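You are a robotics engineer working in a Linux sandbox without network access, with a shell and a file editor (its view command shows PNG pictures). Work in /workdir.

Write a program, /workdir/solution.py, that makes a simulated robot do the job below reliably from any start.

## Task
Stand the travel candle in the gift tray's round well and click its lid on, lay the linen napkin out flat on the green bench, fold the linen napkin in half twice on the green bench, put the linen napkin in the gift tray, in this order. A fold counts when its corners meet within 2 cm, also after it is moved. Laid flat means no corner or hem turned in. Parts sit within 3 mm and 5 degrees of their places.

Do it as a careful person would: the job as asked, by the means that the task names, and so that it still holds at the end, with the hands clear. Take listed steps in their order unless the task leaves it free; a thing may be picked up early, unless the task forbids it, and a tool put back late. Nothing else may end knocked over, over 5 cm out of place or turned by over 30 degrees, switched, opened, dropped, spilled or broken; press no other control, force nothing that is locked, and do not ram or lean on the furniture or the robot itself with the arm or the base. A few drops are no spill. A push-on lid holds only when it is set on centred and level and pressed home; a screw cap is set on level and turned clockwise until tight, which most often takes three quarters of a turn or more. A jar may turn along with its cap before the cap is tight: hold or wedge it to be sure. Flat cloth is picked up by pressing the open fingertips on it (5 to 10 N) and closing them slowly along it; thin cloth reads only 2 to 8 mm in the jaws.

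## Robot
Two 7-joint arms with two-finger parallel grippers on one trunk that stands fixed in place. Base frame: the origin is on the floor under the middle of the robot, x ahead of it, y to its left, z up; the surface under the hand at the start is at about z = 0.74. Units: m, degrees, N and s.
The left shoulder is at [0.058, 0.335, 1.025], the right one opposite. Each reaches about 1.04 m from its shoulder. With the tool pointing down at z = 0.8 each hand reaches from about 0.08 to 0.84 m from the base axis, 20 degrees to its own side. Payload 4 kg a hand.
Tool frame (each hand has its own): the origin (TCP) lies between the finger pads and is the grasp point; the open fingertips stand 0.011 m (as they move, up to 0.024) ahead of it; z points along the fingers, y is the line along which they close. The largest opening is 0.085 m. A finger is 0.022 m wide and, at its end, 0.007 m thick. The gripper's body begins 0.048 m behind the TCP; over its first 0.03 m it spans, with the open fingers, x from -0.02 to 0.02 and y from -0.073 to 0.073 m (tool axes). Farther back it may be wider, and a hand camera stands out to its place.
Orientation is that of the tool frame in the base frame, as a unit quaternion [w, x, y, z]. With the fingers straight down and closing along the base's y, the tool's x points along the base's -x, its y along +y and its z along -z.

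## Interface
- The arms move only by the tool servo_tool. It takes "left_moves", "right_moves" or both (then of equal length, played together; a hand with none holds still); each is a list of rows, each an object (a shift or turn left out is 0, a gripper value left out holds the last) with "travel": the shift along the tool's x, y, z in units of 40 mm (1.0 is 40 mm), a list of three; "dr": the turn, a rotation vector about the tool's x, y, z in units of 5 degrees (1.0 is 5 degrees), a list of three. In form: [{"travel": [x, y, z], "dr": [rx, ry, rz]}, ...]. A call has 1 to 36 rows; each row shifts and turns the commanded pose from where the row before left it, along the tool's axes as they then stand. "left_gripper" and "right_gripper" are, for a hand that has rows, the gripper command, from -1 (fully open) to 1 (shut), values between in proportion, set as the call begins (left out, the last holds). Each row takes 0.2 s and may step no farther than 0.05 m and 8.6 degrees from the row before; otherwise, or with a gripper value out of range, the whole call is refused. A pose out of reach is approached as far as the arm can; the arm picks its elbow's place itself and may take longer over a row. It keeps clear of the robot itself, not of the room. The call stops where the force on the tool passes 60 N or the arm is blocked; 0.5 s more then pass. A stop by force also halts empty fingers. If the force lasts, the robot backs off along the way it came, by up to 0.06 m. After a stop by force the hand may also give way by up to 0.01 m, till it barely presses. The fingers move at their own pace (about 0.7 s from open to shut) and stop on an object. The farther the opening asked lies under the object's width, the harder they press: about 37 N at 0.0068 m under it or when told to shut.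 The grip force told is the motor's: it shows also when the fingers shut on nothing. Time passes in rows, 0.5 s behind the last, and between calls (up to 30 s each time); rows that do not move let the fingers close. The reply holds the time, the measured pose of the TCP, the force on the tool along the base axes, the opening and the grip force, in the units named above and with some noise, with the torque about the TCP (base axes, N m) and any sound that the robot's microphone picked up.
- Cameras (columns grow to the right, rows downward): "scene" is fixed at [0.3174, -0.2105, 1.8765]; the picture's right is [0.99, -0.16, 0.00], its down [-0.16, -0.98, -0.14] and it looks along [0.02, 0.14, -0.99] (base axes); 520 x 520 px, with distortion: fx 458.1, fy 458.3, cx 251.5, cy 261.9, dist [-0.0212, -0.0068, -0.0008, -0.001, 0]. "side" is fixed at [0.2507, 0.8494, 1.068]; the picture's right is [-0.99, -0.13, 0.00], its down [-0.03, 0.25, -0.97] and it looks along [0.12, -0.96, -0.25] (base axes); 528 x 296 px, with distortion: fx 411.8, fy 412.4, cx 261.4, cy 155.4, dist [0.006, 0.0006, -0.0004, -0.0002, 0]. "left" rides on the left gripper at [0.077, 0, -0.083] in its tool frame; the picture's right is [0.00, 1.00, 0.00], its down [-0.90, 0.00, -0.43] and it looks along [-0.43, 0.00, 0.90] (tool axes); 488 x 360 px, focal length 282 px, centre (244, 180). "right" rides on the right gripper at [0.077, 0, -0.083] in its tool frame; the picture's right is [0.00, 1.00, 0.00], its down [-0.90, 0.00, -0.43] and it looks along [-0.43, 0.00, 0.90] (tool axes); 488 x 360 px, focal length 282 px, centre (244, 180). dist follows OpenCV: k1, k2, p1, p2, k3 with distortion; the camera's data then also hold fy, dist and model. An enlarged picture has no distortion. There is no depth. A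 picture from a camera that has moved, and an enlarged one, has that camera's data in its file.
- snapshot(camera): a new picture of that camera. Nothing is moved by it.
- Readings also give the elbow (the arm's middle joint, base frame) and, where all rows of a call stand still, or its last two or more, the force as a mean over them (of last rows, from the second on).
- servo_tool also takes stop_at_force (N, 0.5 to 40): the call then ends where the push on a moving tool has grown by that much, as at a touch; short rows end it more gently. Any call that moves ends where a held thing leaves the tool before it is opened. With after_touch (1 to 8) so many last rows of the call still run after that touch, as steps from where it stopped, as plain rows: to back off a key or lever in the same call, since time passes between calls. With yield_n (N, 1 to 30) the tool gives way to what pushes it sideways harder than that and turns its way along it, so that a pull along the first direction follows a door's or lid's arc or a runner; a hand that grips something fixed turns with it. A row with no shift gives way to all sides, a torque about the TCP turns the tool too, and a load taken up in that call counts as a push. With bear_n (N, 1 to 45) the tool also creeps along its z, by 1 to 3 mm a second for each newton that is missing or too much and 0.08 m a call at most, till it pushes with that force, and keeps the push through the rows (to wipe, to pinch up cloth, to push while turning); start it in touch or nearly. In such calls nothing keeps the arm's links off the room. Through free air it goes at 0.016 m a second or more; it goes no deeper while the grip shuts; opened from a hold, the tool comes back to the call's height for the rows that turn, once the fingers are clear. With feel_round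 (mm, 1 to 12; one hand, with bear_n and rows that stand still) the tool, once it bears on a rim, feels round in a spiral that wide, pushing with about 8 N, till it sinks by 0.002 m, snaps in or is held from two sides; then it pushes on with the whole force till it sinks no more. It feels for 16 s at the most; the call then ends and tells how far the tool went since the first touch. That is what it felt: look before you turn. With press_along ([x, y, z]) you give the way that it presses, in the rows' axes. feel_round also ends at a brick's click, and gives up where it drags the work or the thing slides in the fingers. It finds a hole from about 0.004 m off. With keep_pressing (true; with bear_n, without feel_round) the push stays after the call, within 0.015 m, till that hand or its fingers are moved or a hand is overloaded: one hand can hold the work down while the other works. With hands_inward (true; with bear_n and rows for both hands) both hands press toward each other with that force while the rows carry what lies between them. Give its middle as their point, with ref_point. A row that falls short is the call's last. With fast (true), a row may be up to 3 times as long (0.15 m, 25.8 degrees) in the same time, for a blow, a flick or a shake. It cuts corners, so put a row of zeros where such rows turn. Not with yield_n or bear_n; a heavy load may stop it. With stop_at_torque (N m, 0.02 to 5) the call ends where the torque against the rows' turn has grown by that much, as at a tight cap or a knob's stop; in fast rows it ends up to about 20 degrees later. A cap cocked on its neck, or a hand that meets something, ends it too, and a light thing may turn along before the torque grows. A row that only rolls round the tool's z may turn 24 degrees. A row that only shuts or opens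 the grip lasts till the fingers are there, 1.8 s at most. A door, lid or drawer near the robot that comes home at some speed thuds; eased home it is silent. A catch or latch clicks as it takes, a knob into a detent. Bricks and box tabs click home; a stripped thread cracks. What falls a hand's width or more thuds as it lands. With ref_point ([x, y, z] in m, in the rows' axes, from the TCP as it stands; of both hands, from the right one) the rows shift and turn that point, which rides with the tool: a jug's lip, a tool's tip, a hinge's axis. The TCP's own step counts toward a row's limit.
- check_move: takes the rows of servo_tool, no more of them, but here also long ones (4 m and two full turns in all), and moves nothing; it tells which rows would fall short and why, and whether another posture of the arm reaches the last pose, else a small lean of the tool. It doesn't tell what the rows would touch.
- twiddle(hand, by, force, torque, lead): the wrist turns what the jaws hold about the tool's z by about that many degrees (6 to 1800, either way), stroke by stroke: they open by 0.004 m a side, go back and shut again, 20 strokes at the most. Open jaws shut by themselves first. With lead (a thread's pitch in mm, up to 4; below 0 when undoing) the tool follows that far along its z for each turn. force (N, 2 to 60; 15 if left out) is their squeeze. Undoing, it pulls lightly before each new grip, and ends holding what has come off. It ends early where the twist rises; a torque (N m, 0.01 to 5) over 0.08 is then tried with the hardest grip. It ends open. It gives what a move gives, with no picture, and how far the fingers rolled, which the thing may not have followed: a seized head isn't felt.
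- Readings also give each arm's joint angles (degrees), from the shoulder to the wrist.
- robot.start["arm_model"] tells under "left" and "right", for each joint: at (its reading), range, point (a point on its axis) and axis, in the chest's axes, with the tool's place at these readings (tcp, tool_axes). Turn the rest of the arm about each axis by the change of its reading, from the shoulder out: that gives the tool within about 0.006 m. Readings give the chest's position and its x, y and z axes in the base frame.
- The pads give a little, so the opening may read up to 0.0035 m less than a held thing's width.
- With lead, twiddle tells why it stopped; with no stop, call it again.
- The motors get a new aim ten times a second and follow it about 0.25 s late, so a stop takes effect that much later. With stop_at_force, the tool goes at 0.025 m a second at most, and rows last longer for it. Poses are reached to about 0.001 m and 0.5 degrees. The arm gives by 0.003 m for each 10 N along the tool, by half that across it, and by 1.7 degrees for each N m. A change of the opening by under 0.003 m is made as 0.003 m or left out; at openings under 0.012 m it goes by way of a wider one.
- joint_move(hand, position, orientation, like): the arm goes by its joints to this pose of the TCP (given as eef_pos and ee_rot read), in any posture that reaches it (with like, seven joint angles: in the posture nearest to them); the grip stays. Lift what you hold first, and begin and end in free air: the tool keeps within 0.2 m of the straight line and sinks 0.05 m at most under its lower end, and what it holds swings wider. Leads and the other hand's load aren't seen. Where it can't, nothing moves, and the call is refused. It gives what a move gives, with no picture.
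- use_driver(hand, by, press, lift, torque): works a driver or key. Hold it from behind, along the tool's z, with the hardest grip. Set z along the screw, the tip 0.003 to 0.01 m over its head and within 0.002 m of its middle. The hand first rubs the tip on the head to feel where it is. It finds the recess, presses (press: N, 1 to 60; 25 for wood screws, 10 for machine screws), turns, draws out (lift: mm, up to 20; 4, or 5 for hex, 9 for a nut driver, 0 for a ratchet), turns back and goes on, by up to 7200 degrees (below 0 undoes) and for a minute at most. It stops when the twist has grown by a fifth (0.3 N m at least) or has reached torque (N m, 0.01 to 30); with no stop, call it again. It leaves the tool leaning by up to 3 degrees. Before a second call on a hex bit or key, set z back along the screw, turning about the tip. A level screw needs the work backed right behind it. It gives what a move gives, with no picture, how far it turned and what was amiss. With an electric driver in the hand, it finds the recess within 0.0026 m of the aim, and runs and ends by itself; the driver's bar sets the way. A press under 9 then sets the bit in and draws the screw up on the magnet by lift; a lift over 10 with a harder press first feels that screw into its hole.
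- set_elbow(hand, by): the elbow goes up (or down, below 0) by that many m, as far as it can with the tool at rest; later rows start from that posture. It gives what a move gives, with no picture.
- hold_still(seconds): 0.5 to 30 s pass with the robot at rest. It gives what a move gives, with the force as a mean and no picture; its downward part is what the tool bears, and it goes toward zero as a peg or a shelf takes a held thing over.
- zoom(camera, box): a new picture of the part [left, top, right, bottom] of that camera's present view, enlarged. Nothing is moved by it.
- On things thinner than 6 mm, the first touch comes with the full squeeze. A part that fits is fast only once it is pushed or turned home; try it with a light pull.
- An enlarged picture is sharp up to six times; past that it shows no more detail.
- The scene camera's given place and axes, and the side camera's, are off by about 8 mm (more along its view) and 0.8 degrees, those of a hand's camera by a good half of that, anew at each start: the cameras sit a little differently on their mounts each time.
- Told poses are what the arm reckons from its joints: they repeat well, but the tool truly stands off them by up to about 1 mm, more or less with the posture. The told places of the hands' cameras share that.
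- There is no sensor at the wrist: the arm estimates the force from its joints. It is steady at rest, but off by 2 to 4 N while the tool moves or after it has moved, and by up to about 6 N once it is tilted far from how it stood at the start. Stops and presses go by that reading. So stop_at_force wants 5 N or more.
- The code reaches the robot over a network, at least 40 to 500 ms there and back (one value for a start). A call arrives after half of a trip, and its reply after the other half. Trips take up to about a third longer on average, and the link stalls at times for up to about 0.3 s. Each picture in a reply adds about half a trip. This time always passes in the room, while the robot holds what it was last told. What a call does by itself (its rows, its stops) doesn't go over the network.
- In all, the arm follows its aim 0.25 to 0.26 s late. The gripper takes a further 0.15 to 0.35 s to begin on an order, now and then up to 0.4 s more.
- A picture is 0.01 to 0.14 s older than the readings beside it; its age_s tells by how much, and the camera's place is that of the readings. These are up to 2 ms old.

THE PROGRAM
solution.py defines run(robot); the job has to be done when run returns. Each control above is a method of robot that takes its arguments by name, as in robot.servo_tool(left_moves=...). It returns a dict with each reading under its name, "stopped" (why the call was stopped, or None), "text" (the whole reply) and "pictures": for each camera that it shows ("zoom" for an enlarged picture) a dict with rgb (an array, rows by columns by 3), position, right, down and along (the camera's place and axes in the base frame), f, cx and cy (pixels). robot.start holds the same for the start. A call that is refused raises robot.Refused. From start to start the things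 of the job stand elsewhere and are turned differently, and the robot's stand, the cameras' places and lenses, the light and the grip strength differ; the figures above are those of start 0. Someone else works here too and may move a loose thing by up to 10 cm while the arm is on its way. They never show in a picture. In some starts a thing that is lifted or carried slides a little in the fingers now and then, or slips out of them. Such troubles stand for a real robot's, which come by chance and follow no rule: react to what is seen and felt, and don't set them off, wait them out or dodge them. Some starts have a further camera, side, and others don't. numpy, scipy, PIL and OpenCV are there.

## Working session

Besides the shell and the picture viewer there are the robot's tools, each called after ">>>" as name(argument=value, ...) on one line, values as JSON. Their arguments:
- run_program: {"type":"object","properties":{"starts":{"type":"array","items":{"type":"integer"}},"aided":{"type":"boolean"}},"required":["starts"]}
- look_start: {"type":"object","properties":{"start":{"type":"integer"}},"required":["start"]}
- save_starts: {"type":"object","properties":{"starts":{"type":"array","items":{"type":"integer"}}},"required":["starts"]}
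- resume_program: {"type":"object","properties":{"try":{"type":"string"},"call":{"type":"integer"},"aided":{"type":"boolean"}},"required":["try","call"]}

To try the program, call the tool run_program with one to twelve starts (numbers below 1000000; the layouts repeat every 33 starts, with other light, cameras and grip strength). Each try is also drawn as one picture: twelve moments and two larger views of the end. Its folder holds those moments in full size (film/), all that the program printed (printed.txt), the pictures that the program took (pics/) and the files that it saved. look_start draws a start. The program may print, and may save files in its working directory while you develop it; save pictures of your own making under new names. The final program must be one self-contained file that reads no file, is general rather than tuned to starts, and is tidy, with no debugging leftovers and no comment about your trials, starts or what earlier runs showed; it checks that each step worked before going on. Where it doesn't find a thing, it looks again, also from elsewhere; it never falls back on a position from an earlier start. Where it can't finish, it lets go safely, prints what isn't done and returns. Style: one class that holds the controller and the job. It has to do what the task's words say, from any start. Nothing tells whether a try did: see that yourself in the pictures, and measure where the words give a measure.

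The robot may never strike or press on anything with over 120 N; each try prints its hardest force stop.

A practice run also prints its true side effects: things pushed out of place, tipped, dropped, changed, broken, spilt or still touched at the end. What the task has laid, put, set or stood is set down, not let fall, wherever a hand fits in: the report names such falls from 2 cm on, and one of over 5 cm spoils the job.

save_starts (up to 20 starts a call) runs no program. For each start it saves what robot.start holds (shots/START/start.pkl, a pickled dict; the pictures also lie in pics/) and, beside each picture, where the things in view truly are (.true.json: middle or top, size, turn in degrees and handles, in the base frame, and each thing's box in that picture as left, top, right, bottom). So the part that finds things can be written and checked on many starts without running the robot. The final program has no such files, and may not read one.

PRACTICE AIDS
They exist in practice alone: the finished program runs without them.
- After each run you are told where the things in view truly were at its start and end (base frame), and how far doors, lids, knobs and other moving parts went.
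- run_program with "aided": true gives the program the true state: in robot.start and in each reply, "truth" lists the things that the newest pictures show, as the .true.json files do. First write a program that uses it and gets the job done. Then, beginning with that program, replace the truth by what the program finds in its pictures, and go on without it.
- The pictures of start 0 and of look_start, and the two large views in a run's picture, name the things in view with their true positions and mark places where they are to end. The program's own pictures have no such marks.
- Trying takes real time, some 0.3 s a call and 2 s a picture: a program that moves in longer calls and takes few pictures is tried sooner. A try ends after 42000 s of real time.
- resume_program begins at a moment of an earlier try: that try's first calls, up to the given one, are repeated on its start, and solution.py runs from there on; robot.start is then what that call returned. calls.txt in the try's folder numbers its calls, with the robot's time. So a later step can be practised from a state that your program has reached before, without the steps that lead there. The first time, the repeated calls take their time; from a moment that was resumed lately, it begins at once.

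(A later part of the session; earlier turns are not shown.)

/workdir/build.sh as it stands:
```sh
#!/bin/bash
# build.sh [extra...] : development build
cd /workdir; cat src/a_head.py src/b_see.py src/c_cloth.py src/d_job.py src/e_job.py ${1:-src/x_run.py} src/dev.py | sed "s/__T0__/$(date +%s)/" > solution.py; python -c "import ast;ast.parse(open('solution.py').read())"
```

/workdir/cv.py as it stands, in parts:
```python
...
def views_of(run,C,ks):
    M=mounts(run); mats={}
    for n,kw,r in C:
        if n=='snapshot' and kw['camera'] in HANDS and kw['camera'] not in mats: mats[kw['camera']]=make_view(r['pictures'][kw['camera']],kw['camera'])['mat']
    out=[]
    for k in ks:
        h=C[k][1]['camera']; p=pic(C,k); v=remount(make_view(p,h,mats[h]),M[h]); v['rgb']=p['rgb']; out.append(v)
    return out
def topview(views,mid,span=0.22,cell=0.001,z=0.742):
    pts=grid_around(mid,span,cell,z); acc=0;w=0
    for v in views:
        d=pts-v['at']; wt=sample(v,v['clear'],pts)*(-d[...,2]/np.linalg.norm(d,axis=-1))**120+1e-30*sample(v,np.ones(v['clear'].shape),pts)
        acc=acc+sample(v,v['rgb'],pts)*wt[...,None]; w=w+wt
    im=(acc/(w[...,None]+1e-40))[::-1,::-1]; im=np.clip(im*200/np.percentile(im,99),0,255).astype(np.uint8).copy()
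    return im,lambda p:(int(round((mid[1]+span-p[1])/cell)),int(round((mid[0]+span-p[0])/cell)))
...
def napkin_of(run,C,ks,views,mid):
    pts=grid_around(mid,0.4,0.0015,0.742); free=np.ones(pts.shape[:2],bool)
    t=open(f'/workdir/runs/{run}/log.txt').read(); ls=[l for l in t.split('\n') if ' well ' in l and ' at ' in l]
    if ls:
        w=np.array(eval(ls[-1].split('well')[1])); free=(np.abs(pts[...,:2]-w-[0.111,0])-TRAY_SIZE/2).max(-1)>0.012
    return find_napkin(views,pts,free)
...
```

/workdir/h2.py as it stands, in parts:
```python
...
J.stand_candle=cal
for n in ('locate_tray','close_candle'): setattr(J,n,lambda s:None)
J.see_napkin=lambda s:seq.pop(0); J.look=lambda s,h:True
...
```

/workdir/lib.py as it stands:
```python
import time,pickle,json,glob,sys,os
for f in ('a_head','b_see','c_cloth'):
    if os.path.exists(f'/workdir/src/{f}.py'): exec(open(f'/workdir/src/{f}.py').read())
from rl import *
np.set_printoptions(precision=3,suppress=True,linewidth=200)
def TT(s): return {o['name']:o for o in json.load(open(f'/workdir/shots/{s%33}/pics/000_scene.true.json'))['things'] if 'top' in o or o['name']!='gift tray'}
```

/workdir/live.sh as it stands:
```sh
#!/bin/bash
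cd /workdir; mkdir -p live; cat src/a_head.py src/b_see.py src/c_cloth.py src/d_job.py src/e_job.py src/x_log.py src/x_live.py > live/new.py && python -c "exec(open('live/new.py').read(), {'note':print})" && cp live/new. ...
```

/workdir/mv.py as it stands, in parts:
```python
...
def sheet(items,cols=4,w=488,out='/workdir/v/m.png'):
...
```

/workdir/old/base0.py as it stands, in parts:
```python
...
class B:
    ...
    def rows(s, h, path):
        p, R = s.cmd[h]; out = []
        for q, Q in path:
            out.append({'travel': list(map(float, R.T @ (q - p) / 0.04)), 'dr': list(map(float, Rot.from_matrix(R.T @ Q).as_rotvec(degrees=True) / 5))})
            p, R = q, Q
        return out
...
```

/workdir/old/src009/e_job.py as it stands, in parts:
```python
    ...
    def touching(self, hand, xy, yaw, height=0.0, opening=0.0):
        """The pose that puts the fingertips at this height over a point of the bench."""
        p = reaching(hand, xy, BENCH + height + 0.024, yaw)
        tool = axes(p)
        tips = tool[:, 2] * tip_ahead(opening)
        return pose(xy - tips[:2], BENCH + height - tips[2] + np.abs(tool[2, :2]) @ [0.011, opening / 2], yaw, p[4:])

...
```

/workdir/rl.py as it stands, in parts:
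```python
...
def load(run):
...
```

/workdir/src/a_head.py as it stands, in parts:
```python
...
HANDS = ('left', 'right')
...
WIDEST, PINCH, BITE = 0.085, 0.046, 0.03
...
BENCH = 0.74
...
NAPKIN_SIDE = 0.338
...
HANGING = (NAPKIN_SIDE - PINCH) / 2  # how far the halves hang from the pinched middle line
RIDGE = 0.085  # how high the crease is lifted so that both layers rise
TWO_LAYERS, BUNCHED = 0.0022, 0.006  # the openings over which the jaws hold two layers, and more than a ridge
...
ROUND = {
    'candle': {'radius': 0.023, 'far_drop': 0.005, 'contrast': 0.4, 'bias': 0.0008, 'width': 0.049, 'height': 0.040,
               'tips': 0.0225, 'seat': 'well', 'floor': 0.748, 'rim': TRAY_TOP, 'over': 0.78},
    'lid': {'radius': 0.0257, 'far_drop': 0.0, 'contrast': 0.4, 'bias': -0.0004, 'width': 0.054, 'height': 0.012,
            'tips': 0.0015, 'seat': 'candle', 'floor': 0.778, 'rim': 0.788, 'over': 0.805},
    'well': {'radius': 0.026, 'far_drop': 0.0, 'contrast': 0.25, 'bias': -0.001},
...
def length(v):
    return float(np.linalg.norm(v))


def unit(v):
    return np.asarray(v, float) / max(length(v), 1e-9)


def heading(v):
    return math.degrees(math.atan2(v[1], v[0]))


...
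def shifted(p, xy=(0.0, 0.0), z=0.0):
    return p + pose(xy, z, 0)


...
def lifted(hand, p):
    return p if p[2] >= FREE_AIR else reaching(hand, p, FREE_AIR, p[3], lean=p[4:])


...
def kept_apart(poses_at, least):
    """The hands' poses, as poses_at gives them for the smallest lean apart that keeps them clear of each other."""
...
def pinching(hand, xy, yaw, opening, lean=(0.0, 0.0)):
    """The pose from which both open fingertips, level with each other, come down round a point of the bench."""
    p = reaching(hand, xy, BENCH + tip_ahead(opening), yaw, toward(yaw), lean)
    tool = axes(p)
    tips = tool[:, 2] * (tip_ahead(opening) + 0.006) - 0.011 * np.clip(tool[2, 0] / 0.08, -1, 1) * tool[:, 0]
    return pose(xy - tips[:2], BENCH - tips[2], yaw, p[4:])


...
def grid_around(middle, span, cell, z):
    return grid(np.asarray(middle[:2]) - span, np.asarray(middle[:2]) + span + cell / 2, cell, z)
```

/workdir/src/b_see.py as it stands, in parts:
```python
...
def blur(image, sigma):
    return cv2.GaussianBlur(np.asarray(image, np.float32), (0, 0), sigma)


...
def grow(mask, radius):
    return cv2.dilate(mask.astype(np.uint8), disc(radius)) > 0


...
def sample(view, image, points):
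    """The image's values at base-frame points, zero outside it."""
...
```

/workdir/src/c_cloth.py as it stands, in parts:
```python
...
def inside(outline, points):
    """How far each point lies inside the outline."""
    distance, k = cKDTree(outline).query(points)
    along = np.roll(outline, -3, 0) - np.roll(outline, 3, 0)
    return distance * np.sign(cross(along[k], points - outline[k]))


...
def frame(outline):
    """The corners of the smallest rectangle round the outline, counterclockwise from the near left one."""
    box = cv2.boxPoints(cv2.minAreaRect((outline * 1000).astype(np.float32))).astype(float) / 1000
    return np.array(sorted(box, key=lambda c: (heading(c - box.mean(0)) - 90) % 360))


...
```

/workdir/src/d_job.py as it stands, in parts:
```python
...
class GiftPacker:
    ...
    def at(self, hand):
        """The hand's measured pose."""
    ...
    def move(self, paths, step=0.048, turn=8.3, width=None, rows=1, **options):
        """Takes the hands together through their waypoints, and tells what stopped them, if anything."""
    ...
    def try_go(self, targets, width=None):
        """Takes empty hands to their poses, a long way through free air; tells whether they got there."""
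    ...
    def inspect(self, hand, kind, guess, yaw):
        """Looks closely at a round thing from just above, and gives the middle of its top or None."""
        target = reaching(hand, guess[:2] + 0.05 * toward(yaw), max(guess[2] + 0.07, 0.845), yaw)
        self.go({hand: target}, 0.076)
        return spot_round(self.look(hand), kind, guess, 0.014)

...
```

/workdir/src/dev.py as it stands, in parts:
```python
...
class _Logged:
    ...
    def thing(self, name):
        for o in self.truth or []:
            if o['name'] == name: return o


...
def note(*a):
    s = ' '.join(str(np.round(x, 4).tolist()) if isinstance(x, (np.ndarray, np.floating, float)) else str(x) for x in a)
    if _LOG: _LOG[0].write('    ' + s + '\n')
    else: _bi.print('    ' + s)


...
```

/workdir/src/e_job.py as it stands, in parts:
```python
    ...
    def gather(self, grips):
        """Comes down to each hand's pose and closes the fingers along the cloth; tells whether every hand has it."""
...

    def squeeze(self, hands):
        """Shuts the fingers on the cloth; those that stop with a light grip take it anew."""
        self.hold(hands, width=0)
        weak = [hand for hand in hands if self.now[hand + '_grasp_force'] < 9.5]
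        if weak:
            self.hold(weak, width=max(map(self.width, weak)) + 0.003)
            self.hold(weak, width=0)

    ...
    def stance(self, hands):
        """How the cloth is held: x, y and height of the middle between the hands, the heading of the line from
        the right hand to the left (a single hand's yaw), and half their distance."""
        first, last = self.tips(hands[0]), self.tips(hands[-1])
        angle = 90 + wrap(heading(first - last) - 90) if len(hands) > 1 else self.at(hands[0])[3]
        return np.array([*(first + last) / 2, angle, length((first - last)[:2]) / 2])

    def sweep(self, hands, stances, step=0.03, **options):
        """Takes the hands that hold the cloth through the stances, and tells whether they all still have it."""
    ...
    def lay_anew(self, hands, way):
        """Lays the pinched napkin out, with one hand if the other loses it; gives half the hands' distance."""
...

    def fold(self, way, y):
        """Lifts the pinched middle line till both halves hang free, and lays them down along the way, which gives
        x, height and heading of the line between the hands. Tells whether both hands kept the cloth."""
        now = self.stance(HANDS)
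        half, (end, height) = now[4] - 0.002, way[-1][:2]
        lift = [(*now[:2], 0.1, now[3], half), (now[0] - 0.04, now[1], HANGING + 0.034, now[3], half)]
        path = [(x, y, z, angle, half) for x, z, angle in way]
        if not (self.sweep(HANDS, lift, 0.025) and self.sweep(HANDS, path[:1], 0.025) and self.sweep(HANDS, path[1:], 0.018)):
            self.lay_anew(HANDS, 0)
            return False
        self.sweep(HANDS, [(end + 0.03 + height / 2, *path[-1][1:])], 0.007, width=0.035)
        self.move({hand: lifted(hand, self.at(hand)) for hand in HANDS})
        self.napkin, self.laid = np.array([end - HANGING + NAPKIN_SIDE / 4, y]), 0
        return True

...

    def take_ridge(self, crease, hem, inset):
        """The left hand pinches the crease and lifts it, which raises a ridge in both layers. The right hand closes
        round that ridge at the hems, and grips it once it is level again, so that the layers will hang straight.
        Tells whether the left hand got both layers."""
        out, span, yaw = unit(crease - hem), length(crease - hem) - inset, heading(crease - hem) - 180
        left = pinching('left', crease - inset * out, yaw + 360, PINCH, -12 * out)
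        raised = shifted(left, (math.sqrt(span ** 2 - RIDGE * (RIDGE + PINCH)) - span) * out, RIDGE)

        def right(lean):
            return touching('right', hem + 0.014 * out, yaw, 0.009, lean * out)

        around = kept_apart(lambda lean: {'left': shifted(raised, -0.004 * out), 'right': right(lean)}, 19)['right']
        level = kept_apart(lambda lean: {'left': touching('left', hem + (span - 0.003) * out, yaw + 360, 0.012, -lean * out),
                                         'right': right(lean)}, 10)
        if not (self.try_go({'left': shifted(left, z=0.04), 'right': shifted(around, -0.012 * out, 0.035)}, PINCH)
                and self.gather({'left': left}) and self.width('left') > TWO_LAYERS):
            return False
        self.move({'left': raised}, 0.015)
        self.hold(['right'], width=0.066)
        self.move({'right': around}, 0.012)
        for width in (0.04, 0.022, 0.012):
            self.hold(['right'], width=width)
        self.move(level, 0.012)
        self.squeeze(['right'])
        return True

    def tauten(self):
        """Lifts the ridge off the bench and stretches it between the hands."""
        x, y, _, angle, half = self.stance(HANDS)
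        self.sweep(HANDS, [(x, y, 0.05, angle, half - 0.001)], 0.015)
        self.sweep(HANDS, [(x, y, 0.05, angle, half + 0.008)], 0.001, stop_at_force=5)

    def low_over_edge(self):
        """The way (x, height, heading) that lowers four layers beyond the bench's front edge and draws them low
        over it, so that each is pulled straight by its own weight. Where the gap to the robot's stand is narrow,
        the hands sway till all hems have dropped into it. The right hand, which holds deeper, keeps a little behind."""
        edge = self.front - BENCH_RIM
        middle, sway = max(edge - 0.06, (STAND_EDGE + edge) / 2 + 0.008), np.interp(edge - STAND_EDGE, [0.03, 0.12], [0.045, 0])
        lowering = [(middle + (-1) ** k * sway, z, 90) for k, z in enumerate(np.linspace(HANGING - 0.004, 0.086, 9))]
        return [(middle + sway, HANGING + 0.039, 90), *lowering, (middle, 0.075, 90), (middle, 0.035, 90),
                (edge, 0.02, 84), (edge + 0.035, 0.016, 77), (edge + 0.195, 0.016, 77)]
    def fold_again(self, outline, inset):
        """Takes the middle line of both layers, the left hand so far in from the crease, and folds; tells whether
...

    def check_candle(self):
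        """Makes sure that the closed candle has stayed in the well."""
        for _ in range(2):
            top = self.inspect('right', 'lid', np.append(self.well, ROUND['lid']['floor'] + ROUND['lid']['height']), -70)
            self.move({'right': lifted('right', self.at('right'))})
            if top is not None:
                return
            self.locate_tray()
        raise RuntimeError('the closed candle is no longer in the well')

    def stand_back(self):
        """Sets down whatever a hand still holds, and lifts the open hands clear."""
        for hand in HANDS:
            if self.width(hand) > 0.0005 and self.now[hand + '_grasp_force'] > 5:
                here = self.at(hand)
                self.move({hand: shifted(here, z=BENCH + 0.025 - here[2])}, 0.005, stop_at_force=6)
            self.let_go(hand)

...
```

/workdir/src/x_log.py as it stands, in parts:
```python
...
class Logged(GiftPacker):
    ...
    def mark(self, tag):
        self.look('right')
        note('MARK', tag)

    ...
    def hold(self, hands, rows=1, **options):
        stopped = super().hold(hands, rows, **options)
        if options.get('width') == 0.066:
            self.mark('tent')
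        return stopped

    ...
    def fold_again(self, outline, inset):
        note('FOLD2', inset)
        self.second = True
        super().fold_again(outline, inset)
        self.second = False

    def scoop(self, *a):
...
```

```bash
cd /workdir && python - <<'EOF'
p='src/e_job.py'; s=open(p).read()
old=s[s.index("    def check_candle(self):"):s.index("    def stand_back(self):")]
new='''    def check_candle(self):
        """Makes sure that the closed candle has stayed in the well."""
        top = np.append(self.well, ROUND['lid']['floor'] + ROUND['lid']['height'])
        if all(self.inspect('right', 'lid', top, yaw) is None for yaw in (-70, -110)):
            raise RuntimeError('the closed candle is no longer in the well')
        self.move({'right': lifted('right', self.at('right'))})

'''
s=s.replace(old,new); open(p,'w').write(s)

p='src/x_log.py'; s=open(p).read()
old=s[s.index("    def fold(self, way, y):"):s.index("    def squeeze(self, hands):")]
new='''    def take_ridge(self, crease, hem, inset):
        self.count = int(self.now['time_s'] * 10) if self.count is None else self.count + 1
        if self.count % 2:
            note('GRIP G1')
            return super().take_ridge(crease, hem, inset)
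        note('GRIP G2')
        out, span, yaw = unit(crease - hem), length(crease - hem) - inset, heading(crease - hem) - 180
        left = pinching('left', crease - inset * out, yaw + 360, PINCH, -12 * out)
        raised = shifted(left, (math.sqrt(span ** 2 - RIDGE * (RIDGE + PINCH)) - span) * out, RIDGE)
        right = touching('right', hem + 0.016 * out, yaw, 0.007, 41 * out)
        if not (self.try_go({'left': shifted(left, z=0.04), 'right': shifted(right, -0.012 * out, 0.035)}, PINCH)
                and self.gather({'left': left}) and self.width('left') > TWO_LAYERS):
            return False
        self.move({'left': raised}, 0.015)
        self.hold(['right'], width=0.066)
        self.move({'right': right}, 0.012)
        for width in (0.04, 0.022, 0.008):
            self.hold(['right'], width=width)
        self.squeeze(['right'])
        tips = self.tips('right')
        apart = length(self.tips('left') - tips)
        level = kept_apart(lambda lean: {'left': touching('left', tips[:2] + (apart + 0.002) * out, yaw + 360, 0.05, -lean * out),
                                         'right': touching('right', tips[:2], yaw, 0.05, lean * out)}, 10)
        self.move(level, 0.012)
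        return True

    def tauten(self):
        self.mark('level')
        before = self.stance(HANDS)[4]
        super().tauten()
        note('TAUT', before, self.stance(HANDS)[4], self.now['left_wrist_force'], self.now['right_wrist_force'])

    def fold(self, way, y):
        note('W lifted', *('%.1f' % (self.width(h) * 1e3) for h in HANDS))
        if not self.second:
            return super().fold(way, y)
        self.mark('lifted')
        now = self.stance(HANDS)
        base, (end, height) = now[4] - 0.002, way[-1][:2]
        ok = True
        for k, (name, more, last) in enumerate((('A', 0, 77), ('B', 0.0025, 77), ('C', 0, 87))):
            half = base + more
            path = [(x, y, z, 90 + (angle - 90) * (90 - last) / 13, half) for x, z, angle in way]
            now = self.stance(HANDS)
            lift = [(now[0] - 0.04 * (k > 0), now[1], 0.1, now[3], half), (now[0] - 0.04 - 0.06 * (k > 0), now[1], HANGING + 0.034, now[3], half)]
            ok = ok and self.sweep(HANDS, lift, 0.025) and self.sweep(HANDS, path[:1], 0.025)
            if k < 2:
                self.mark('free')
            ok = ok and self.sweep(HANDS, path[1:-3], 0.018)
            self.mark('hanging')
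            ok = ok and self.sweep(HANDS, path[-3:], 0.018)
            self.mark('pass%d%s' % (k, name))
        if ok:
            self.sweep(HANDS, [(end + 0.03 + height / 2, *path[-1][1:])], 0.007, width=0.035)
            self.move({hand: lifted(hand, self.at(hand)) for hand in HANDS})
            self.napkin, self.laid = np.array([end - HANGING + NAPKIN_SIDE / 4, y]), 0
        else:
            self.lay_anew(HANDS, 0)
        return ok

'''
s=s.replace(old,new)
s=s.replace('''        super().fold_again(outline, inset)
        self.second = False
''','''        done = super().fold_again(outline, inset)
        self.second = False
        return done
''')
open(p,'w').write(s)
EOF
sed -i "s/^for n in ('locate_tray','close_candle')/for n in ('locate_tray','close_candle','check_candle')/" h2.py
./build.sh src/x_log.py && python h2.py 0.204 -0.485 1 0.1 2>&1 | awk '/FOLD2/{p=1} p{print} /pass0/{exit}' | cut -c1-220; python h2.py 0.204 -0.485 1 0.13 2>&1 | awk '/FOLD2/{p=1} p{print} /TAUT/{exit}' | cut -c1-220
```

```text
    FOLD2 0.0105
    GRIP G2
{'left': 2, 'right': 2, 'leftG': -0.08, 'rightG': -0.08} [  0.396   0.024   0.809 182.99  -11.984  -0.626] [   0.228    0.015    0.808 -177.01    40.944    2.138] gap 0.127
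{'left': 2} [  0.396   0.024   0.775 182.99  -11.984  -0.626] gap 0.131
{'left': 1} [  0.396   0.024   0.769 182.99  -11.984  -0.626] gap 0.132
{'left': 6, 'bear_n': 8} [  0.396   0.024   0.769 182.99  -11.984  -0.626] gap 0.132
{'left': 2, 'bear_n': 8, 'leftG': 0.88} [  0.396   0.024   0.769 182.99  -11.984  -0.626] gap 0.132
{'left': 1, 'leftG': 1.0} [  0.396   0.024   0.769 182.99  -11.984  -0.626] gap 0.132
    W 4.0/20
    MARK pinched
{'left': 7} [  0.356   0.022   0.854 182.99  -11.984  -0.626] gap 0.089
{'right': 1, 'rightG': -0.55} [   0.228    0.015    0.808 -177.01    40.944    2.138] gap 0.089
    MARK tent
{'right': 4} [   0.24     0.016    0.773 -177.01    40.944    2.138] gap 0.082
{'right': 1, 'rightG': 0.06} [   0.24     0.016    0.773 -177.01    40.944    2.138] gap 0.082
{'right': 1, 'rightG': 0.48} [   0.24     0.016    0.773 -177.01    40.944    2.138] gap 0.082
{'right': 1, 'rightG': 0.81} [   0.24     0.016    0.773 -177.01    40.944    2.138] gap 0.082
{'right': 1, 'rightG': 1.0} [   0.24     0.016    0.773 -177.01    40.944    2.138] gap 0.082
    W 4.0/20
{'left': 4, 'right': 4} [  0.384   0.023   0.816 182.99   -9.986  -0.522] [   0.252    0.016    0.816 -177.01     9.986    0.522] gap 0.023
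    MARK level
{'left': 1, 'right': 1} [  0.383   0.023   0.816 182.99   -9.986  -0.522] [   0.253    0.016    0.816 -177.01     9.986    0.522] gap 0.021
{'left': 10, 'right': 10, 'stop_at_force': 5} [  0.386   0.023   0.817 182.99   -9.986  -0.522] [   0.25     0.016    0.817 -177.01     9.986    0.522] gap 0.027
    TAUT 0.0617 0.0639 [0.0, 0.0, 0.0] [0.0, 0.0, 0.0]
    W lifted 4.0 4.0
    MARK lifted
{'left': 6, 'right': 6} [  0.346   0.023   0.947 182.99  -15.889  -0.522] [   0.214    0.016    0.945 -177.01     4.083    0.522] gap 0.023
{'left': 14, 'right': 14} [  0.234   0.031   0.95  270.    -15.105 -10.   ] [  0.234  -0.101   0.95  -90.    -15.105  10.   ] gap 0.022
    MARK free
{'left': 36, 'right': 36} [  0.158   0.031   0.855 270.    -30.191 -10.   ] [  0.158  -0.101   0.855 -90.    -30.191  10.   ] gap 0.019
{'left': 9, 'right': 9} [  0.193   0.031   0.799 270.    -23.395 -10.   ] [  0.193  -0.101   0.799 -90.    -23.395  10.   ] gap 0.020
    MARK hanging
{'left': 12, 'right': 12} [  0.4     0.029   0.782 257.     -2.25   -9.744] [   0.37    -0.099    0.782 -103.       2.25     9.744] gap 0.024
    MARK pass0A
    FOLD2 0.0105
    GRIP G2
{'left': 2, 'right': 2, 'leftG': -0.08, 'rightG': -0.08} [  0.396   0.024   0.809 182.99  -11.984  -0.626] [   0.228    0.015    0.808 -177.01    40.944    2.138] gap 0.127
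{'left': 2} [  0.396   0.024   0.775 182.99  -11.984  -0.626] gap 0.131
{'left': 1} [  0.396   0.024   0.769 182.99  -11.984  -0.626] gap 0.132
{'left': 6, 'bear_n': 8} [  0.396   0.024   0.769 182.99  -11.984  -0.626] gap 0.132
{'left': 2, 'bear_n': 8, 'leftG': 0.88} [  0.396   0.024   0.769 182.99  -11.984  -0.626] gap 0.132
{'left': 1, 'leftG': 1.0} [  0.396   0.024   0.769 182.99  -11.984  -0.626] gap 0.132
    W 4.0/20
    MARK pinched
{'left': 7} [  0.356   0.022   0.854 182.99  -11.984  -0.626] gap 0.089
{'right': 1, 'rightG': -0.55} [   0.228    0.015    0.808 -177.01    40.944    2.138] gap 0.089
    MARK tent
{'right': 4} [   0.24     0.016    0.773 -177.01    40.944    2.138] gap 0.082
{'right': 1, 'rightG': 0.06} [   0.24     0.016    0.773 -177.01    40.944    2.138] gap 0.082
{'right': 1, 'rightG': 0.48} [   0.24     0.016    0.773 -177.01    40.944    2.138] gap 0.082
{'right': 1, 'rightG': 0.81} [   0.24     0.016    0.773 -177.01    40.944    2.138] gap 0.082
{'right': 1, 'rightG': 1.0} [   0.24     0.016    0.773 -177.01    40.944    2.138] gap 0.082
    W 4.0/20
{'left': 4, 'right': 4} [  0.384   0.023   0.816 182.99   -9.986  -0.522] [   0.252    0.016    0.816 -177.01     9.986    0.522] gap 0.023
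    MARK level
{'left': 1, 'right': 1} [  0.383   0.023   0.816 182.99   -9.986  -0.522] [   0.253    0.016    0.816 -177.01     9.986    0.522] gap 0.021
{'left': 10, 'right': 10, 'stop_at_force': 5} [  0.386   0.023   0.817 182.99   -9.986  -0.522] [   0.25     0.016    0.817 -177.01     9.986    0.522] gap 0.027
    TAUT 0.0617 0.0639 [0.0, 0.0, 0.0] [0.0, 0.0, 0.0]
```

```bash
cd /workdir && cat cv.py; sed -n '1,/^def bench_map/p' src/b_see.py; ls runs | sed 's/_start.*//' | uniq -c | tail -8
```

```text
from lib import *
from mv import sheet,pic,mark
import ast
def mounts(run):
    t=open(f'/workdir/runs/{run}/log.txt').read()
    a=t.index('mount '); b=t.index('front',a)
    return eval(t[a+6:b],{'array':np.array})
def views_of(run,C,ks):
    M=mounts(run); mats={}
    for n,kw,r in C:
        if n=='snapshot' and kw['camera'] in HANDS and kw['camera'] not in mats: mats[kw['camera']]=make_view(r['pictures'][kw['camera']],kw['camera'])['mat']
    out=[]
    for k in ks:
        h=C[k][1]['camera']; p=pic(C,k); v=remount(make_view(p,h,mats[h]),M[h]); v['rgb']=p['rgb']; out.append(v)
    return out
def topview(views,mid,span=0.22,cell=0.001,z=0.742):
    pts=grid_around(mid,span,cell,z); acc=0;w=0
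    for v in views:
        d=pts-v['at']; wt=sample(v,v['clear'],pts)*(-d[...,2]/np.linalg.norm(d,axis=-1))**120+1e-30*sample(v,np.ones(v['clear'].shape),pts)
        acc=acc+sample(v,v['rgb'],pts)*wt[...,None]; w=w+wt
    im=(acc/(w[...,None]+1e-40))[::-1,::-1]; im=np.clip(im*200/np.percentile(im,99),0,255).astype(np.uint8).copy()
    return im,lambda p:(int(round((mid[1]+span-p[1])/cell)),int(round((mid[0]+span-p[0])/cell)))
def feet(im,px,at,R,op,h,ok=True):
    tip=at+R[:,2]*tip_ahead(op)
    for sg in (-1,1):
        c=tip+sg*R[:,1]*(op/2+0.0035)
        cv2.polylines(im,[np.array([px(c+a*0.011*R[:,0]+d*0.0035*R[:,1]) for a,d in ((1,1),(1,-1),(-1,-1),(-1,1))])],True,(255,0,0) if not ok else (255,255,0) if h=='left' else (0,255,0),2)
def napkin_of(run,C,ks,views,mid):
    pts=grid_around(mid,0.4,0.0015,0.742); free=np.ones(pts.shape[:2],bool)
    t=open(f'/workdir/runs/{run}/log.txt').read(); ls=[l for l in t.split('\n') if ' well ' in l and ' at ' in l]
    if ls:
        w=np.array(eval(ls[-1].split('well')[1])); free=(np.abs(pts[...,:2]-w-[0.111,0])-TRAY_SIZE/2).max(-1)>0.012
    return find_napkin(views,pts,free)
def draw(run,C,ks,span=0.22,cell=0.001,marks=True):
    views=views_of(run,C,ks); T=None
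    for k in ks:
        T=thing(C[k][2],'linen napkin') or T
    mid=np.array(T['centre'][:2]) if T else np.mean([on_plane(v,v['centre'],0.74)[:2] for v in views],0)
    f=napkin_of(run,C,ks,views,mid)
    if f: mid=(f['outline'].min(0)+f['outline'].max(0))/2
    im,px=topview(views,mid,span,cell); tag=''
    if f and marks:
        o,whole=f['outline'],f['whole']
        for p in o[::4]: cv2.circle(im,px(p),0,(0,255,255) if whole else (255,0,255),-1)
        for v in vertices(o): cv2.putText(im,f"{v['angle']:.0f}/{v['square']:.1f}"[:].replace('/0.','/.'),px(v['at']-0.015*v['inward']+[0,.02]),0,.35,(255,255,255),1)
        b=frame(o); tag=f' {length(b[1]-b[0]):.3f}x{length(b[2]-b[1]):.3f} h{hollow(o)*1000:.0f}'
        if callable(marks): tag+=marks(f,im,px)
        else:
            for k in range(ks[-1]+1,len(C)):
                n,kw,r=C[k]
                if n=='snapshot': break
                if 'bear_n' in kw and any(kw.get(h+'_gripper')==1 for h in HANDS):
                    for h in HANDS:
                        if kw.get(h+'_gripper')==1:
                            b=C[k-1][2]; q=b[h+'_ee_rot']; R=Rotation.from_quat(q[1:]+q[:1]).as_matrix(); op=b[h+'_width']
                            feet(im,px,np.array(b[h+'_eef_pos']),R,op,h,r[h+'_width']>0.0005); tag+=f" {r[h+'_width']*1e3:.1f}"
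                    break
    if T:
        for i,c in enumerate(T['own_corners']): cv2.circle(im,px(c),3,(0,0,255),1); cv2.putText(im,str(i),(px(c)[0]+4,px(c)[1]+4),0,.4,(0,0,255),1)
    return (f'{run.split("start")[1]}#{ks[0]}'+tag,im)
if __name__=='__main__':
    items=[]
    for a in sys.argv[3:]:
        run,ks=a.split(':'); C=load(run)
        for g in ks.split('/'): items.append(draw(run,C,list(map(int,g.split(',')))))
    sheet(items,int(sys.argv[1]),int(sys.argv[2]))
# ------------------------------------------------------------------------ pictures and masks

def blur(image, sigma):
    return cv2.GaussianBlur(np.asarray(image, np.float32), (0, 0), sigma)


def disc(radius):
    return cv2.getStructuringElement(cv2.MORPH_ELLIPSE, (2 * int(radius) + 1,) * 2)


def shrink(mask, radius):
    return cv2.erode(mask.astype(np.uint8), disc(radius)) > 0


def grow(mask, radius):
    return cv2.dilate(mask.astype(np.uint8), disc(radius)) > 0


def depth(mask):
    """How many cells deep each cell lies in the mask."""
    return cv2.distanceTransform(mask.astype(np.uint8), cv2.DIST_L2, 5)


def blobs(mask):
    """The mask's connected parts, the largest first."""
    _, labels, stats, _ = cv2.connectedComponentsWithStats(mask.astype(np.uint8))
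    return [labels == k + 1 for k in np.argsort(-stats[1:, cv2.CC_STAT_AREA])[:12]]


def make_view(picture, hand, mat=None):
    """A hand camera's picture with its geometry, and its colours relative to the bench's green mat."""
    told = np.array([picture['right'], picture['down'], picture['along']], float)
    view = {'hand': hand, 'told': (np.array(picture['position'], float), told), 'f': picture['f'],
            'centre': np.array([picture['cx'], picture['cy']]) - 0.5}
    soft = np.log(blur(picture['rgb'], 0.8) + 4)
    v, u = (np.indices(soft.shape[:2]) - view['centre'][::-1, None, None]) / view['f']
    view['clear'] = (v < 0.10) | (np.abs(u) < 0.25)
    if mat is None:
        green = (soft[..., 0] < soft[..., 1] - 0.1) & (soft[..., 2] < soft[..., 1] + 0.1) & (soft[..., 1] > 3.5)
        mat = np.median(soft[green & view['clear']], 0)
    log = soft - mat
    view.update(mat=mat, log=log, warm=log[..., 0] - log[..., 1], blue=log[..., 2] - log[..., 1])
    return remount(view, np.zeros(6))


def remount(view, error):
    """The view with its camera shifted and turned by error, in the camera's own axes."""
    at, told = view['told']
    return dict(view, at=at + error[:3] @ told, axes=Rotation.from_rotvec(error[3:]).as_matrix() @ told)


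def project(view, points):
    """Pixel coordinates of base-frame points."""
    d = (np.asarray(points, float) - view['at']) @ view['axes'].T
    return d[..., :2] / np.maximum(d[..., 2:], 1e-6) * view['f'] + view['centre']


def rays(view, pixels):
    """Base-frame directions through pixels."""
    d = (np.asarray(pixels, float) - view['centre']) / view['f']
    return np.concatenate([d, np.ones_like(d[..., :1])], -1) @ view['axes']


def on_plane(view, pixels, z):
    d = rays(view, pixels)
    return view['at'] + d * ((z - view['at'][2]) / d[..., 2:])


def sample(view, image, points):
    """The image's values at base-frame points, zero outside it."""
    uv = np.clip(project(view, points), -9, 9999).astype(np.float32)
    count = uv[..., 0].size
    rows = np.resize(uv.reshape(-1, 2), (-(-count // 512) * 512, 2)).reshape(-1, 512, 2)
    values = cv2.remap(np.asarray(image, np.float32), rows, None, cv2.INTER_LINEAR)
    return values.reshape(-1, *image.shape[2:])[:count].reshape(uv.shape[:-1] + image.shape[2:])


# ------------------------------------------------------------------------ camera calibration

def mat_texture(view, points):
    """The mat's mottling seen from above, and where the view shows it."""
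    bare = view['clear'] & (np.abs(view['warm']) < 0.22) & (np.abs(view['blue']) < 0.2) & (view['log'][..., 1] > -0.6)
    bare &= rays(view, np.indices(bare.shape)[::-1].transpose(1, 2, 0))[..., 2] < -0.55
    seen = shrink(grow(sample(view, bare, points) > 0.5, 3), 8)
    grey = sample(view, view['log'].mean(2), points) * seen
    band = blur(grey, 1.0) / (blur(seen, 1.0) + 1e-3) - blur(grey, 5) / (blur(seen, 5) + 1e-3)
    return (np.clip(band, -0.06, 0.06) * seen).astype(np.float32), seen


def mat_matches(views, points, reach, half=20):
    """Pixel pairs that show the same patch of the mat in two views."""
    maps = [mat_texture(v, points) for v in views]
    cell, wide, found = points[1, 0, 0] - points[0, 0, 0], half + reach, []
    for a, b in itertools.combinations(range(len(views)), 2):
        both = cv2.blur((maps[a][1] & maps[b][1]).astype(np.float32), (2 * half + 1,) * 2)
        here, there = [], []
        for i, j in itertools.product(*(range(wide, n - wide, half) for n in both.shape)):
            if both[i, j] < 0.85:
                continue
            area = maps[b][0][i - wide:i + wide + 1, j - wide:j + wide + 1]
            patch = maps[a][0][i - half:i + half + 1, j - half:j + half + 1]
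            score = cv2.matchTemplate(area, patch, cv2.TM_CCOEFF_NORMED)
            p, q = np.unravel_index(score.argmax(), score.shape)
            if score[p, q] > 0.5 and 0 < min(p, q) and max(p, q) < 2 * reach:
                low, high = score[[p - 1, p], [q, q - 1]], score[[p + 1, p], [q, q + 1]]
                shift = np.array([p, q]) - reach + (low - high) / (2 * (low + high) - 4 * score[p, q] - 1e-9)
                here.append(points[i, j])
                there.append(points[i, j] + np.append(shift * cell, 0))
        if here:
            found.append((a, b, project(views[a], here), project(views[b], there)))
    return found


def mount_errors(views):
    """How each hand's camera sits off its told place, from overlapping views of the mat."""
    spots = np.array([v['at'][:2] for v in views])
    points = grid(spots.min(0) - 0.25, spots.max(0) + 0.25, 0.0015, BENCH)
    spread, errors = np.tile([0.004] * 3 + [0.008] * 3, 2), np.zeros(12)

    def mounted(e):
        return [remount(v, (e * spread).reshape(2, 6)[HANDS.index(v['hand'])]) for v in views]

    def misfit(e, matches):
        m = mounted(e)
        gaps = [on_plane(m[a], p, BENCH) - on_plane(m[b], q, BENCH) for a, b, p, q in matches]
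        return np.concatenate([g[:, :2].ravel() / 0.0006 for g in gaps] + [e])

    for reach in (14, 4):
        matches = mat_matches(mounted(errors), points, reach)
        for scale in (8, 1):
            errors = least_squares(misfit, errors, args=(matches,), loss='cauchy', f_scale=scale).x
    return dict(zip(HANDS, (errors * spread).reshape(2, 6)))


# ------------------------------------------------------------ finding tray, candle and lid

def bench_map(views, points):
     12 020
     12 021
     12 022
     12 023
     12 024
     12 025
     12 026
     12 027
```

```bash
cd /workdir && cat > mk2.py <<'EOF'
from cv import *
import glob,re
out=[]
for d in sorted(glob.glob('runs/02[3-7]_*')):
    run=d[5:]; L=open(d+'/log.txt').read().split('\n'); C=None; snaps=[]
    for l in L:
        m=re.match(r'#(\d+) snapshot',l)
        if m: snaps.append(int(m[1]))
        m=re.match(r'    STATE \[(\d+), (\d+)\] h(\d+) a\S+ (\S+) top(\d+)',l)
        if m and int(m[1])>160 and int(m[2])<184 and int(m[3])<=24:
            C=C or load(run); ks=snaps[-2:]
            V=views_of(run,C,ks); T=thing(C[ks[1]][2],'linen napkin') or thing(C[ks[0]][2],'linen napkin')
            c=np.array(T['own_corners']); g=max(length(a-b) for a in c for b in c)
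            f=napkin_of(run,C,ks,V,np.array(T['centre'][:2]))
            out.append(dict(run=run,k=ks[1],views=[{k:v[k] for k in ('at','axes','f','centre','rgb','clear','hand','mat')} for v in V],corners=c,gap=g,top=int(m[5]),outline=f['outline'],h=int(m[3])))
            print(run,ks,'%.0f'%(g*1e3),m[5],m[3],flush=True)
pickle.dump(out,open('ds/packets.pkl','wb'))
EOF
time python mk2.py | awk '{printf "%s | ", $0} END{print ""}' | sed 's/_start/:/g'
```

```text
023:893 [398, 399] 26 21 16 | 023:898 [248, 249] 41 29 12 | 023:903 [517, 518] 28 23 16 | 023:912 [275, 276] 26 28 16 | 023:919 [385, 386] 51 36 20 | 024:930 [581, 582] 27 16 11 | 024:956 [585, 586] 29 18 11 | 025:962 [375, 376] 23 21 14 | 025:962 [400, 401] 23 20 15 | 025:962 [793, 794] 27 21 13 | 025:962 [820, 821] 25 18 12 | 025:965 [272, 273] 17 17 12 | 025:965 [299, 300] 17 17 10 | 025:965 [482, 483] 19 17 8 | 025:965 [507, 508] 18 17 9 | 025:965 [743, 744] 12 17 12 | 025:965 [768, 769] 13 15 10 | 025:967 [283, 284] 20 19 11 | 025:967 [308, 309] 19 16 11 | 025:967 [515, 516] 17 16 13 | 025:967 [540, 541] 18 17 12 | 025:969 [266, 267] 25 20 12 | 025:969 [291, 292] 25 19 13 | 025:969 [696, 697] 32 19 12 | 025:969 [721, 722] 32 19 9 | 025:973 [754, 755] 26 22 14 | 025:973 [779, 780] 28 17 12 | 025:983 [224, 225] 35 17 21 | 025:983 [733, 734] 58 22 10 | 025:983 [760, 761] 58 20 9 | 025:985 [301, 302] 43 28 18 | 025:985 [632, 633] 35 17 7 | 025:985 [657, 658] 34 17 8 | 025:988 [368, 369] 36 26 15 | 025:988 [393, 394] 36 23 14 | 025:988 [580, 581] 14 18 13 | 025:988 [605, 606] 13 18 11 | 026:825 [560, 561] 13 18 11 | 026:826 [302, 303] 20 33 12 | 026:827 [236, 237] 24 19 14 | 026:827 [475, 476] 48 37 16 | 026:828 [272, 273] 25 18 21 | 026:830 [217, 218] 9 13 13 | 026:830 [506, 507] 13 22 17 | 026:832 [319, 320]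 34 21 23 | 026:832 [345, 346] 33 25 23 | 026:837 [270, 271] 22 32 11 | 026:838 [269, 270] 14 19 14 | 026:846 [256, 257] 16 16 18 | 026:851 [281, 282] 15 18 10 | 026:853 [285, 286] 42 25 23 | 027:858 [263, 264] 21 18 20 | 027:862 [261, 262] 36 22 12 | 027:866 [311, 312] 33 20 14 | 027:866 [508, 509] 33 27 11 | 027:870 [237, 238] 24 17 15 | 027:870 [522, 523] 15 16 15 | 027:871 [512, 513] 10 15 13 | 027:873 [606, 607] 11 18 15 | 027:889 [310, 311] 37 28 14 | 027:889 [520, 521] 25 23 11 | 027:893 [279, 280] 57 29 11 | 027:895 [261, 262] 150 31 10 | 027:895 [287, 288] 132 22 10 | 027:903 [237, 238] 31 23 14 | 027:922 [402, 403] 50 43 15 | 
real	0m23.966s
user	0m22.043s
sys	0m1.902s
```

```bash
cd /workdir && cat > ste.py <<'EOF'
from cv import *
D=pickle.load(open('ds/packets.pkl','rb'))
def heights(views,outline,hs=np.arange(-0.002,0.04,0.001)):
    mid=frame(outline).mean(0); cost=[]
    greys=[np.log(blur(v['rgb'],0.5)+4).mean(2) for v in views]
    for h in hs:
        pts=grid_around(mid,0.11,0.001,BENCH+h); b=[]
        for v,g in zip(views,greys):
            s=sample(v,g,pts); s=blur(s,1)-blur(s,6); b.append(s/np.sqrt(blur(s*s,5)+0.006**2))
        cost.append(blur(b[0]*b[1],6))
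    cost=np.array(cost); pts=grid_around(mid,0.11,0.001,BENCH)
    return hs[cost.argmax(0)],cost.max(0),pts
if __name__=='__main__':
    items=[]
    for d in [d for d in D if d['run'][:3] in sys.argv[1:]]:
        H,q,pts=heights(d['views'],d['outline']); mid=frame(d['outline']).mean(0)
        m=inside(d['outline'],pts[...,:2].reshape(-1,2)).reshape(H.shape)>0
        im=cv2.applyColorMap(np.clip(H/0.03*255,0,255).astype(np.uint8),cv2.COLORMAP_JET)[...,::-1]*m[...,None]
        im=im[::-1,::-1].astype(np.uint8).copy(); top,px=topview(d['views'],mid,0.11,0.001,0.748)
        for c in d['corners']: cv2.circle(im,px(c),3,(255,255,255),1); cv2.circle(top,px(c),2,(0,0,255),1)
        items.append((f"{d['run'][-3:]} g{d['gap']*1e3:.0f} t{d['top']} q{np.median(q[m]):.2f}",np.hstack([top,im])))
    sheet(items,5,380)
EOF
time python ste.py 026 027
```

```text
real	0m9.307s
user	0m9.072s
sys	0m0.259s
```

View /workdir/v/m.png

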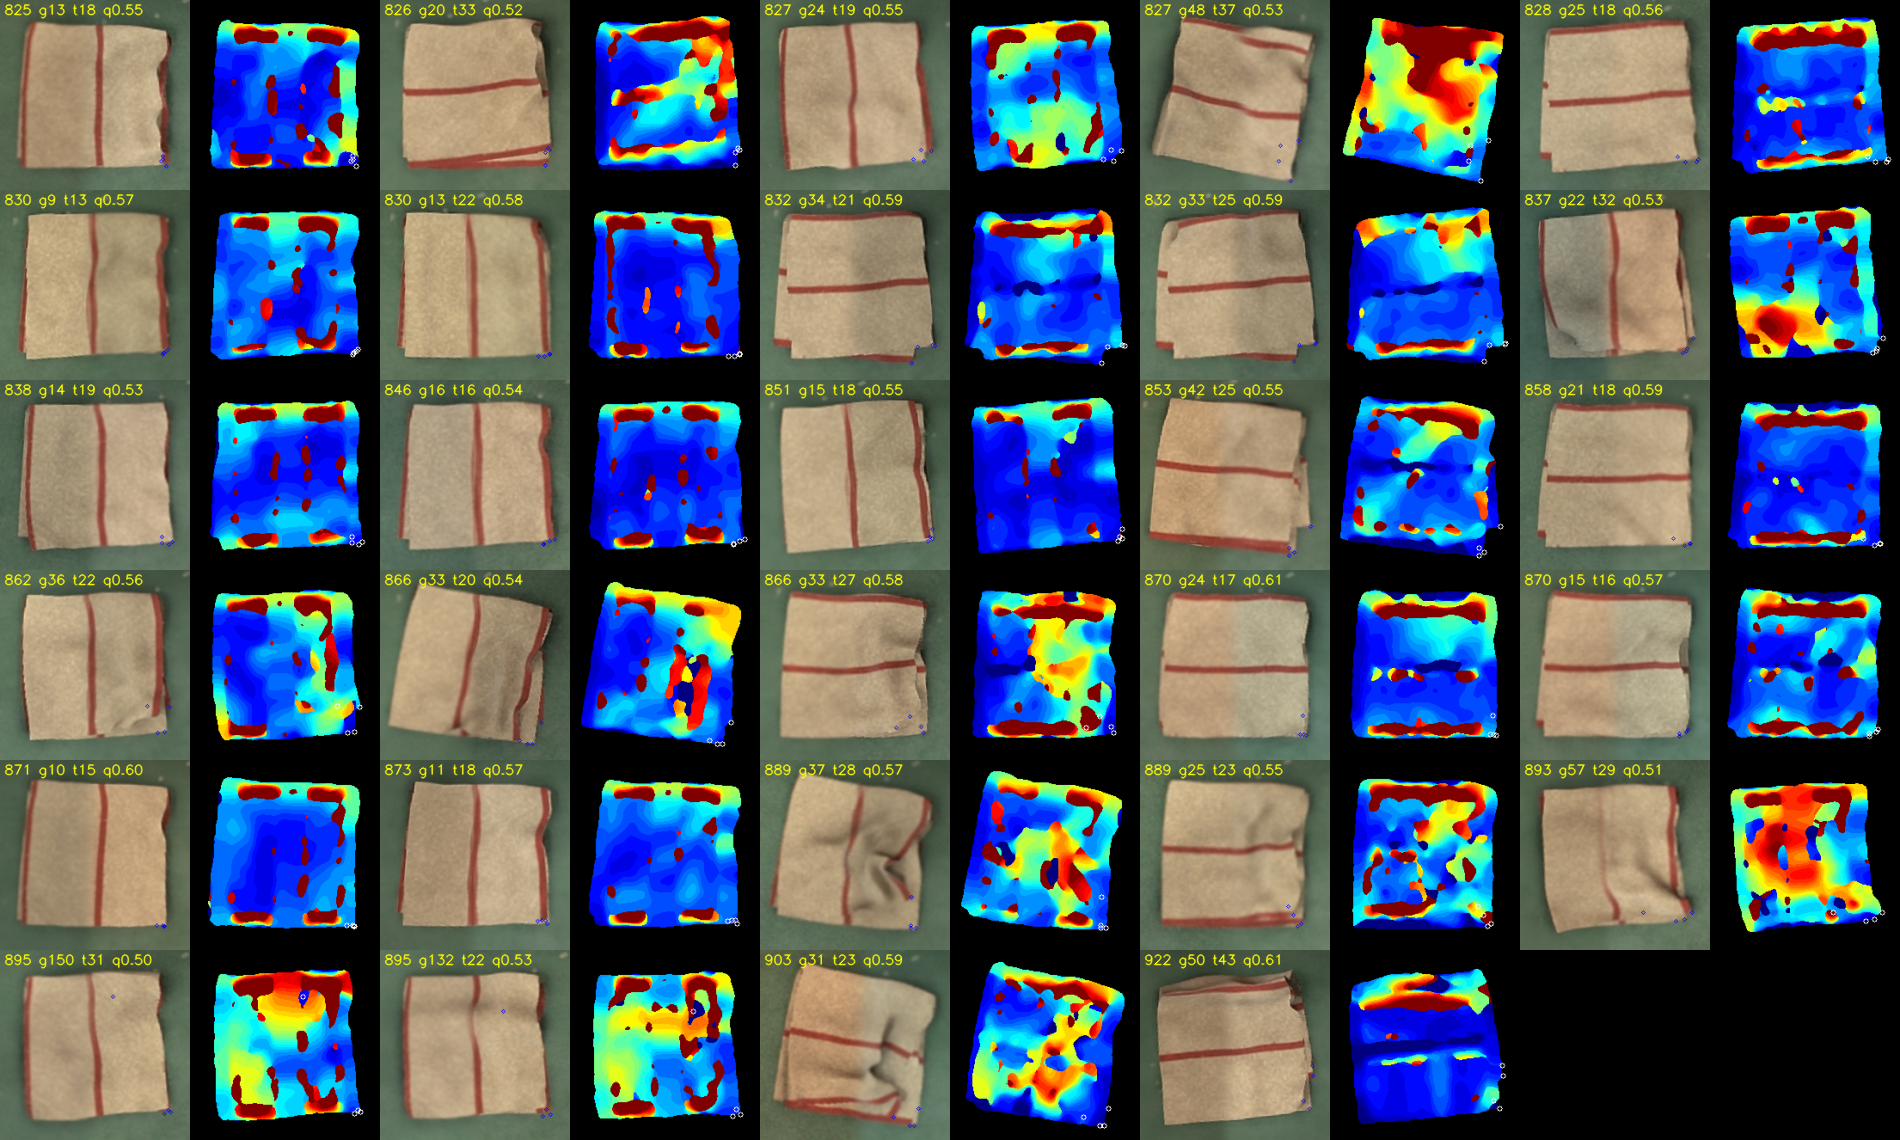

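```bash
cd /workdir && cat > ste.py <<'EOF'
from cv import *
D=pickle.load(open('ds/packets.pkl','rb'))
def weave(view):
    grey=np.log(blur(view['rgb'],0.8)+4).mean(2)
    band=grey-blur(grey,2.5)
    return np.clip(band,-0.015,0.015)*~grow(np.abs(band)>0.05,3)
def heights(views,outline,hs=np.arange(-0.004,0.04,0.001),win=4):
    mid=frame(outline).mean(0); cost=[]; W=[weave(v) for v in views]
    for h in hs:
        pts=grid_around(mid,0.11,0.001,BENCH+h); a,b=[sample(v,w,pts) for v,w in zip(views,W)]
        cost.append(blur(a*b,2*win)/np.sqrt(blur(a*a,2*win)*blur(b*b,2*win)+1e-10))
    cost=np.array(cost); pts=grid_around(mid,0.11,0.001,BENCH)
    return hs[cost.argmax(0)],cost.max(0),pts
if __name__=='__main__':
    items=[];rows=[]
    for d in D:
        H,q,pts=heights(d['views'],d['outline']); mid=frame(d['outline']).mean(0)
        ins=inside(d['outline'],pts[...,:2].reshape(-1,2)).reshape(H.shape); m=ins>0.008
        g=H[m&(q>0.3)]*1e3
        rows.append((np.mean(g),*np.percentile(g,[10,50,75,90,95]),(g>14).mean()*100,np.median(q[m])*100,(q[m]>0.3).mean()*100,d['gap']*1e3,d['h'],d['top'],int(d['run'][:3]),int(d['run'][-3:])))
        if d['run'][:3] not in sys.argv[1:]: continue
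        im=cv2.applyColorMap(np.clip(H/0.03*255,0,255).astype(np.uint8),cv2.COLORMAP_JET)[...,::-1]*(m&(q>0.3))[...,None]
        im=im[::-1,::-1].astype(np.uint8).copy(); top,px=topview(d['views'],mid,0.11,0.001,0.748)
        for c in d['corners']: cv2.circle(im,px(c),3,(255,255,255),1)
        items.append((f"{d['run'][-3:]} g{d['gap']*1e3:.0f} t{d['top']} q{np.median(q[m]):.2f}",im))
    if items: sheet(items,8,220)
    print('mean p10 p50 p75 p90 p95 >14 q cover | gap h top')
    for r in sorted(rows,key=lambda r:r[4]):
        if r[-2]>=26: print(' '.join('%3.0f'%v for v in r[:9]),'|',' '.join('%3.0f'%v for v in r[9:]), 'BAD' if r[9]>20.4 else '', 'hollow' if r[10]>=19 else '')
EOF
time python ste.py 026 027
```

```text
mean p10 p50 p75 p90 p95 >14 q cover | gap h top
  5   3   4   5   6   7   2  70  90 |  50  15  43  27 922 BAD 
  5   3   5   6   7   8   0  52  90 |  16  18  16  26 846  
  7   4   7   8   9  11   0  61  92 |   9  13  13  26 830  
  6   3   5   6   9  11   2  62  89 |  13  17  22  26 830  
  6   4   5   7   9  11   2  60  94 |  21  20  18  27 858 BAD hollow
  6   4   6   8   9  10   0  77  95 |  10  13  15  27 871  
  6   3   5   7  10  12   2  56  91 |  13  11  18  26 825  
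  6   4   5   7  10  11   0  59  95 |  25  21  18  26 828 BAD hollow
  6   3   5   8  10  11   1  52  87 |  14  14  19  26 838  
  5   2   4   5  10  12   1  65  89 |  15  10  18  26 851  
  7   4   7   8  10  13   3  69  96 |  11  15  18  27 873  
  8   5   7   8  12  18   9  63  95 |  34  23  21  26 832 BAD hollow
  8   5   7   9  12  18   8  64  93 |  33  23  25  26 832 BAD hollow
  8   4   7  10  12  12   2  60  94 |  15  15  16  27 870  
  8   5   6   9  13  15   8  69  97 |  24  15  17  27 870 BAD 
  9   4   7  11  14  20  11  51  86 |  20  12  33  26 826  
  9   5   7   9  14  19  12  58  90 |  42  23  25  26 853 BAD hollow
  8   4   7  12  15  16  17  57  85 |  36  12  22  27 862 BAD 
  9   4   7  11  15  17  14  39  64 |  37  14  28  27 889 BAD 
 11   5  11  14  16  16  32  54  83 |  24  14  19  26 827 BAD 
 10   5   8  11  16  22  16  47  82 |  25  11  23  27 889 BAD 
  9   4   7  13  17  19  21  40  66 |  33  14  20  27 866 BAD 
 11   4   9  16  18  19  39  50  83 |  33  11  27  27 866 BAD 
 13   7  13  16  20  22  49  50  84 | 132  10  22  27 895 BAD 
 13   7  13  18  21  23  43  46  81 | 150  10  31  27 895 BAD 
 10   5   7  10  22  28  19  48  81 |  22  11  32  26 837 BAD 
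 11   4   8  16  24  27  30  38  65 |  31  14  23  27 903 BAD 
 17   7  17  22  25  29  70  42  80 |  57  11  29  27 893 BAD 
 16   6  16  21  28  31  67  45  75 |  48  16  37  26 827 BAD 
real	0m19.045s
user	0m18.624s
sys	0m0.240s
```

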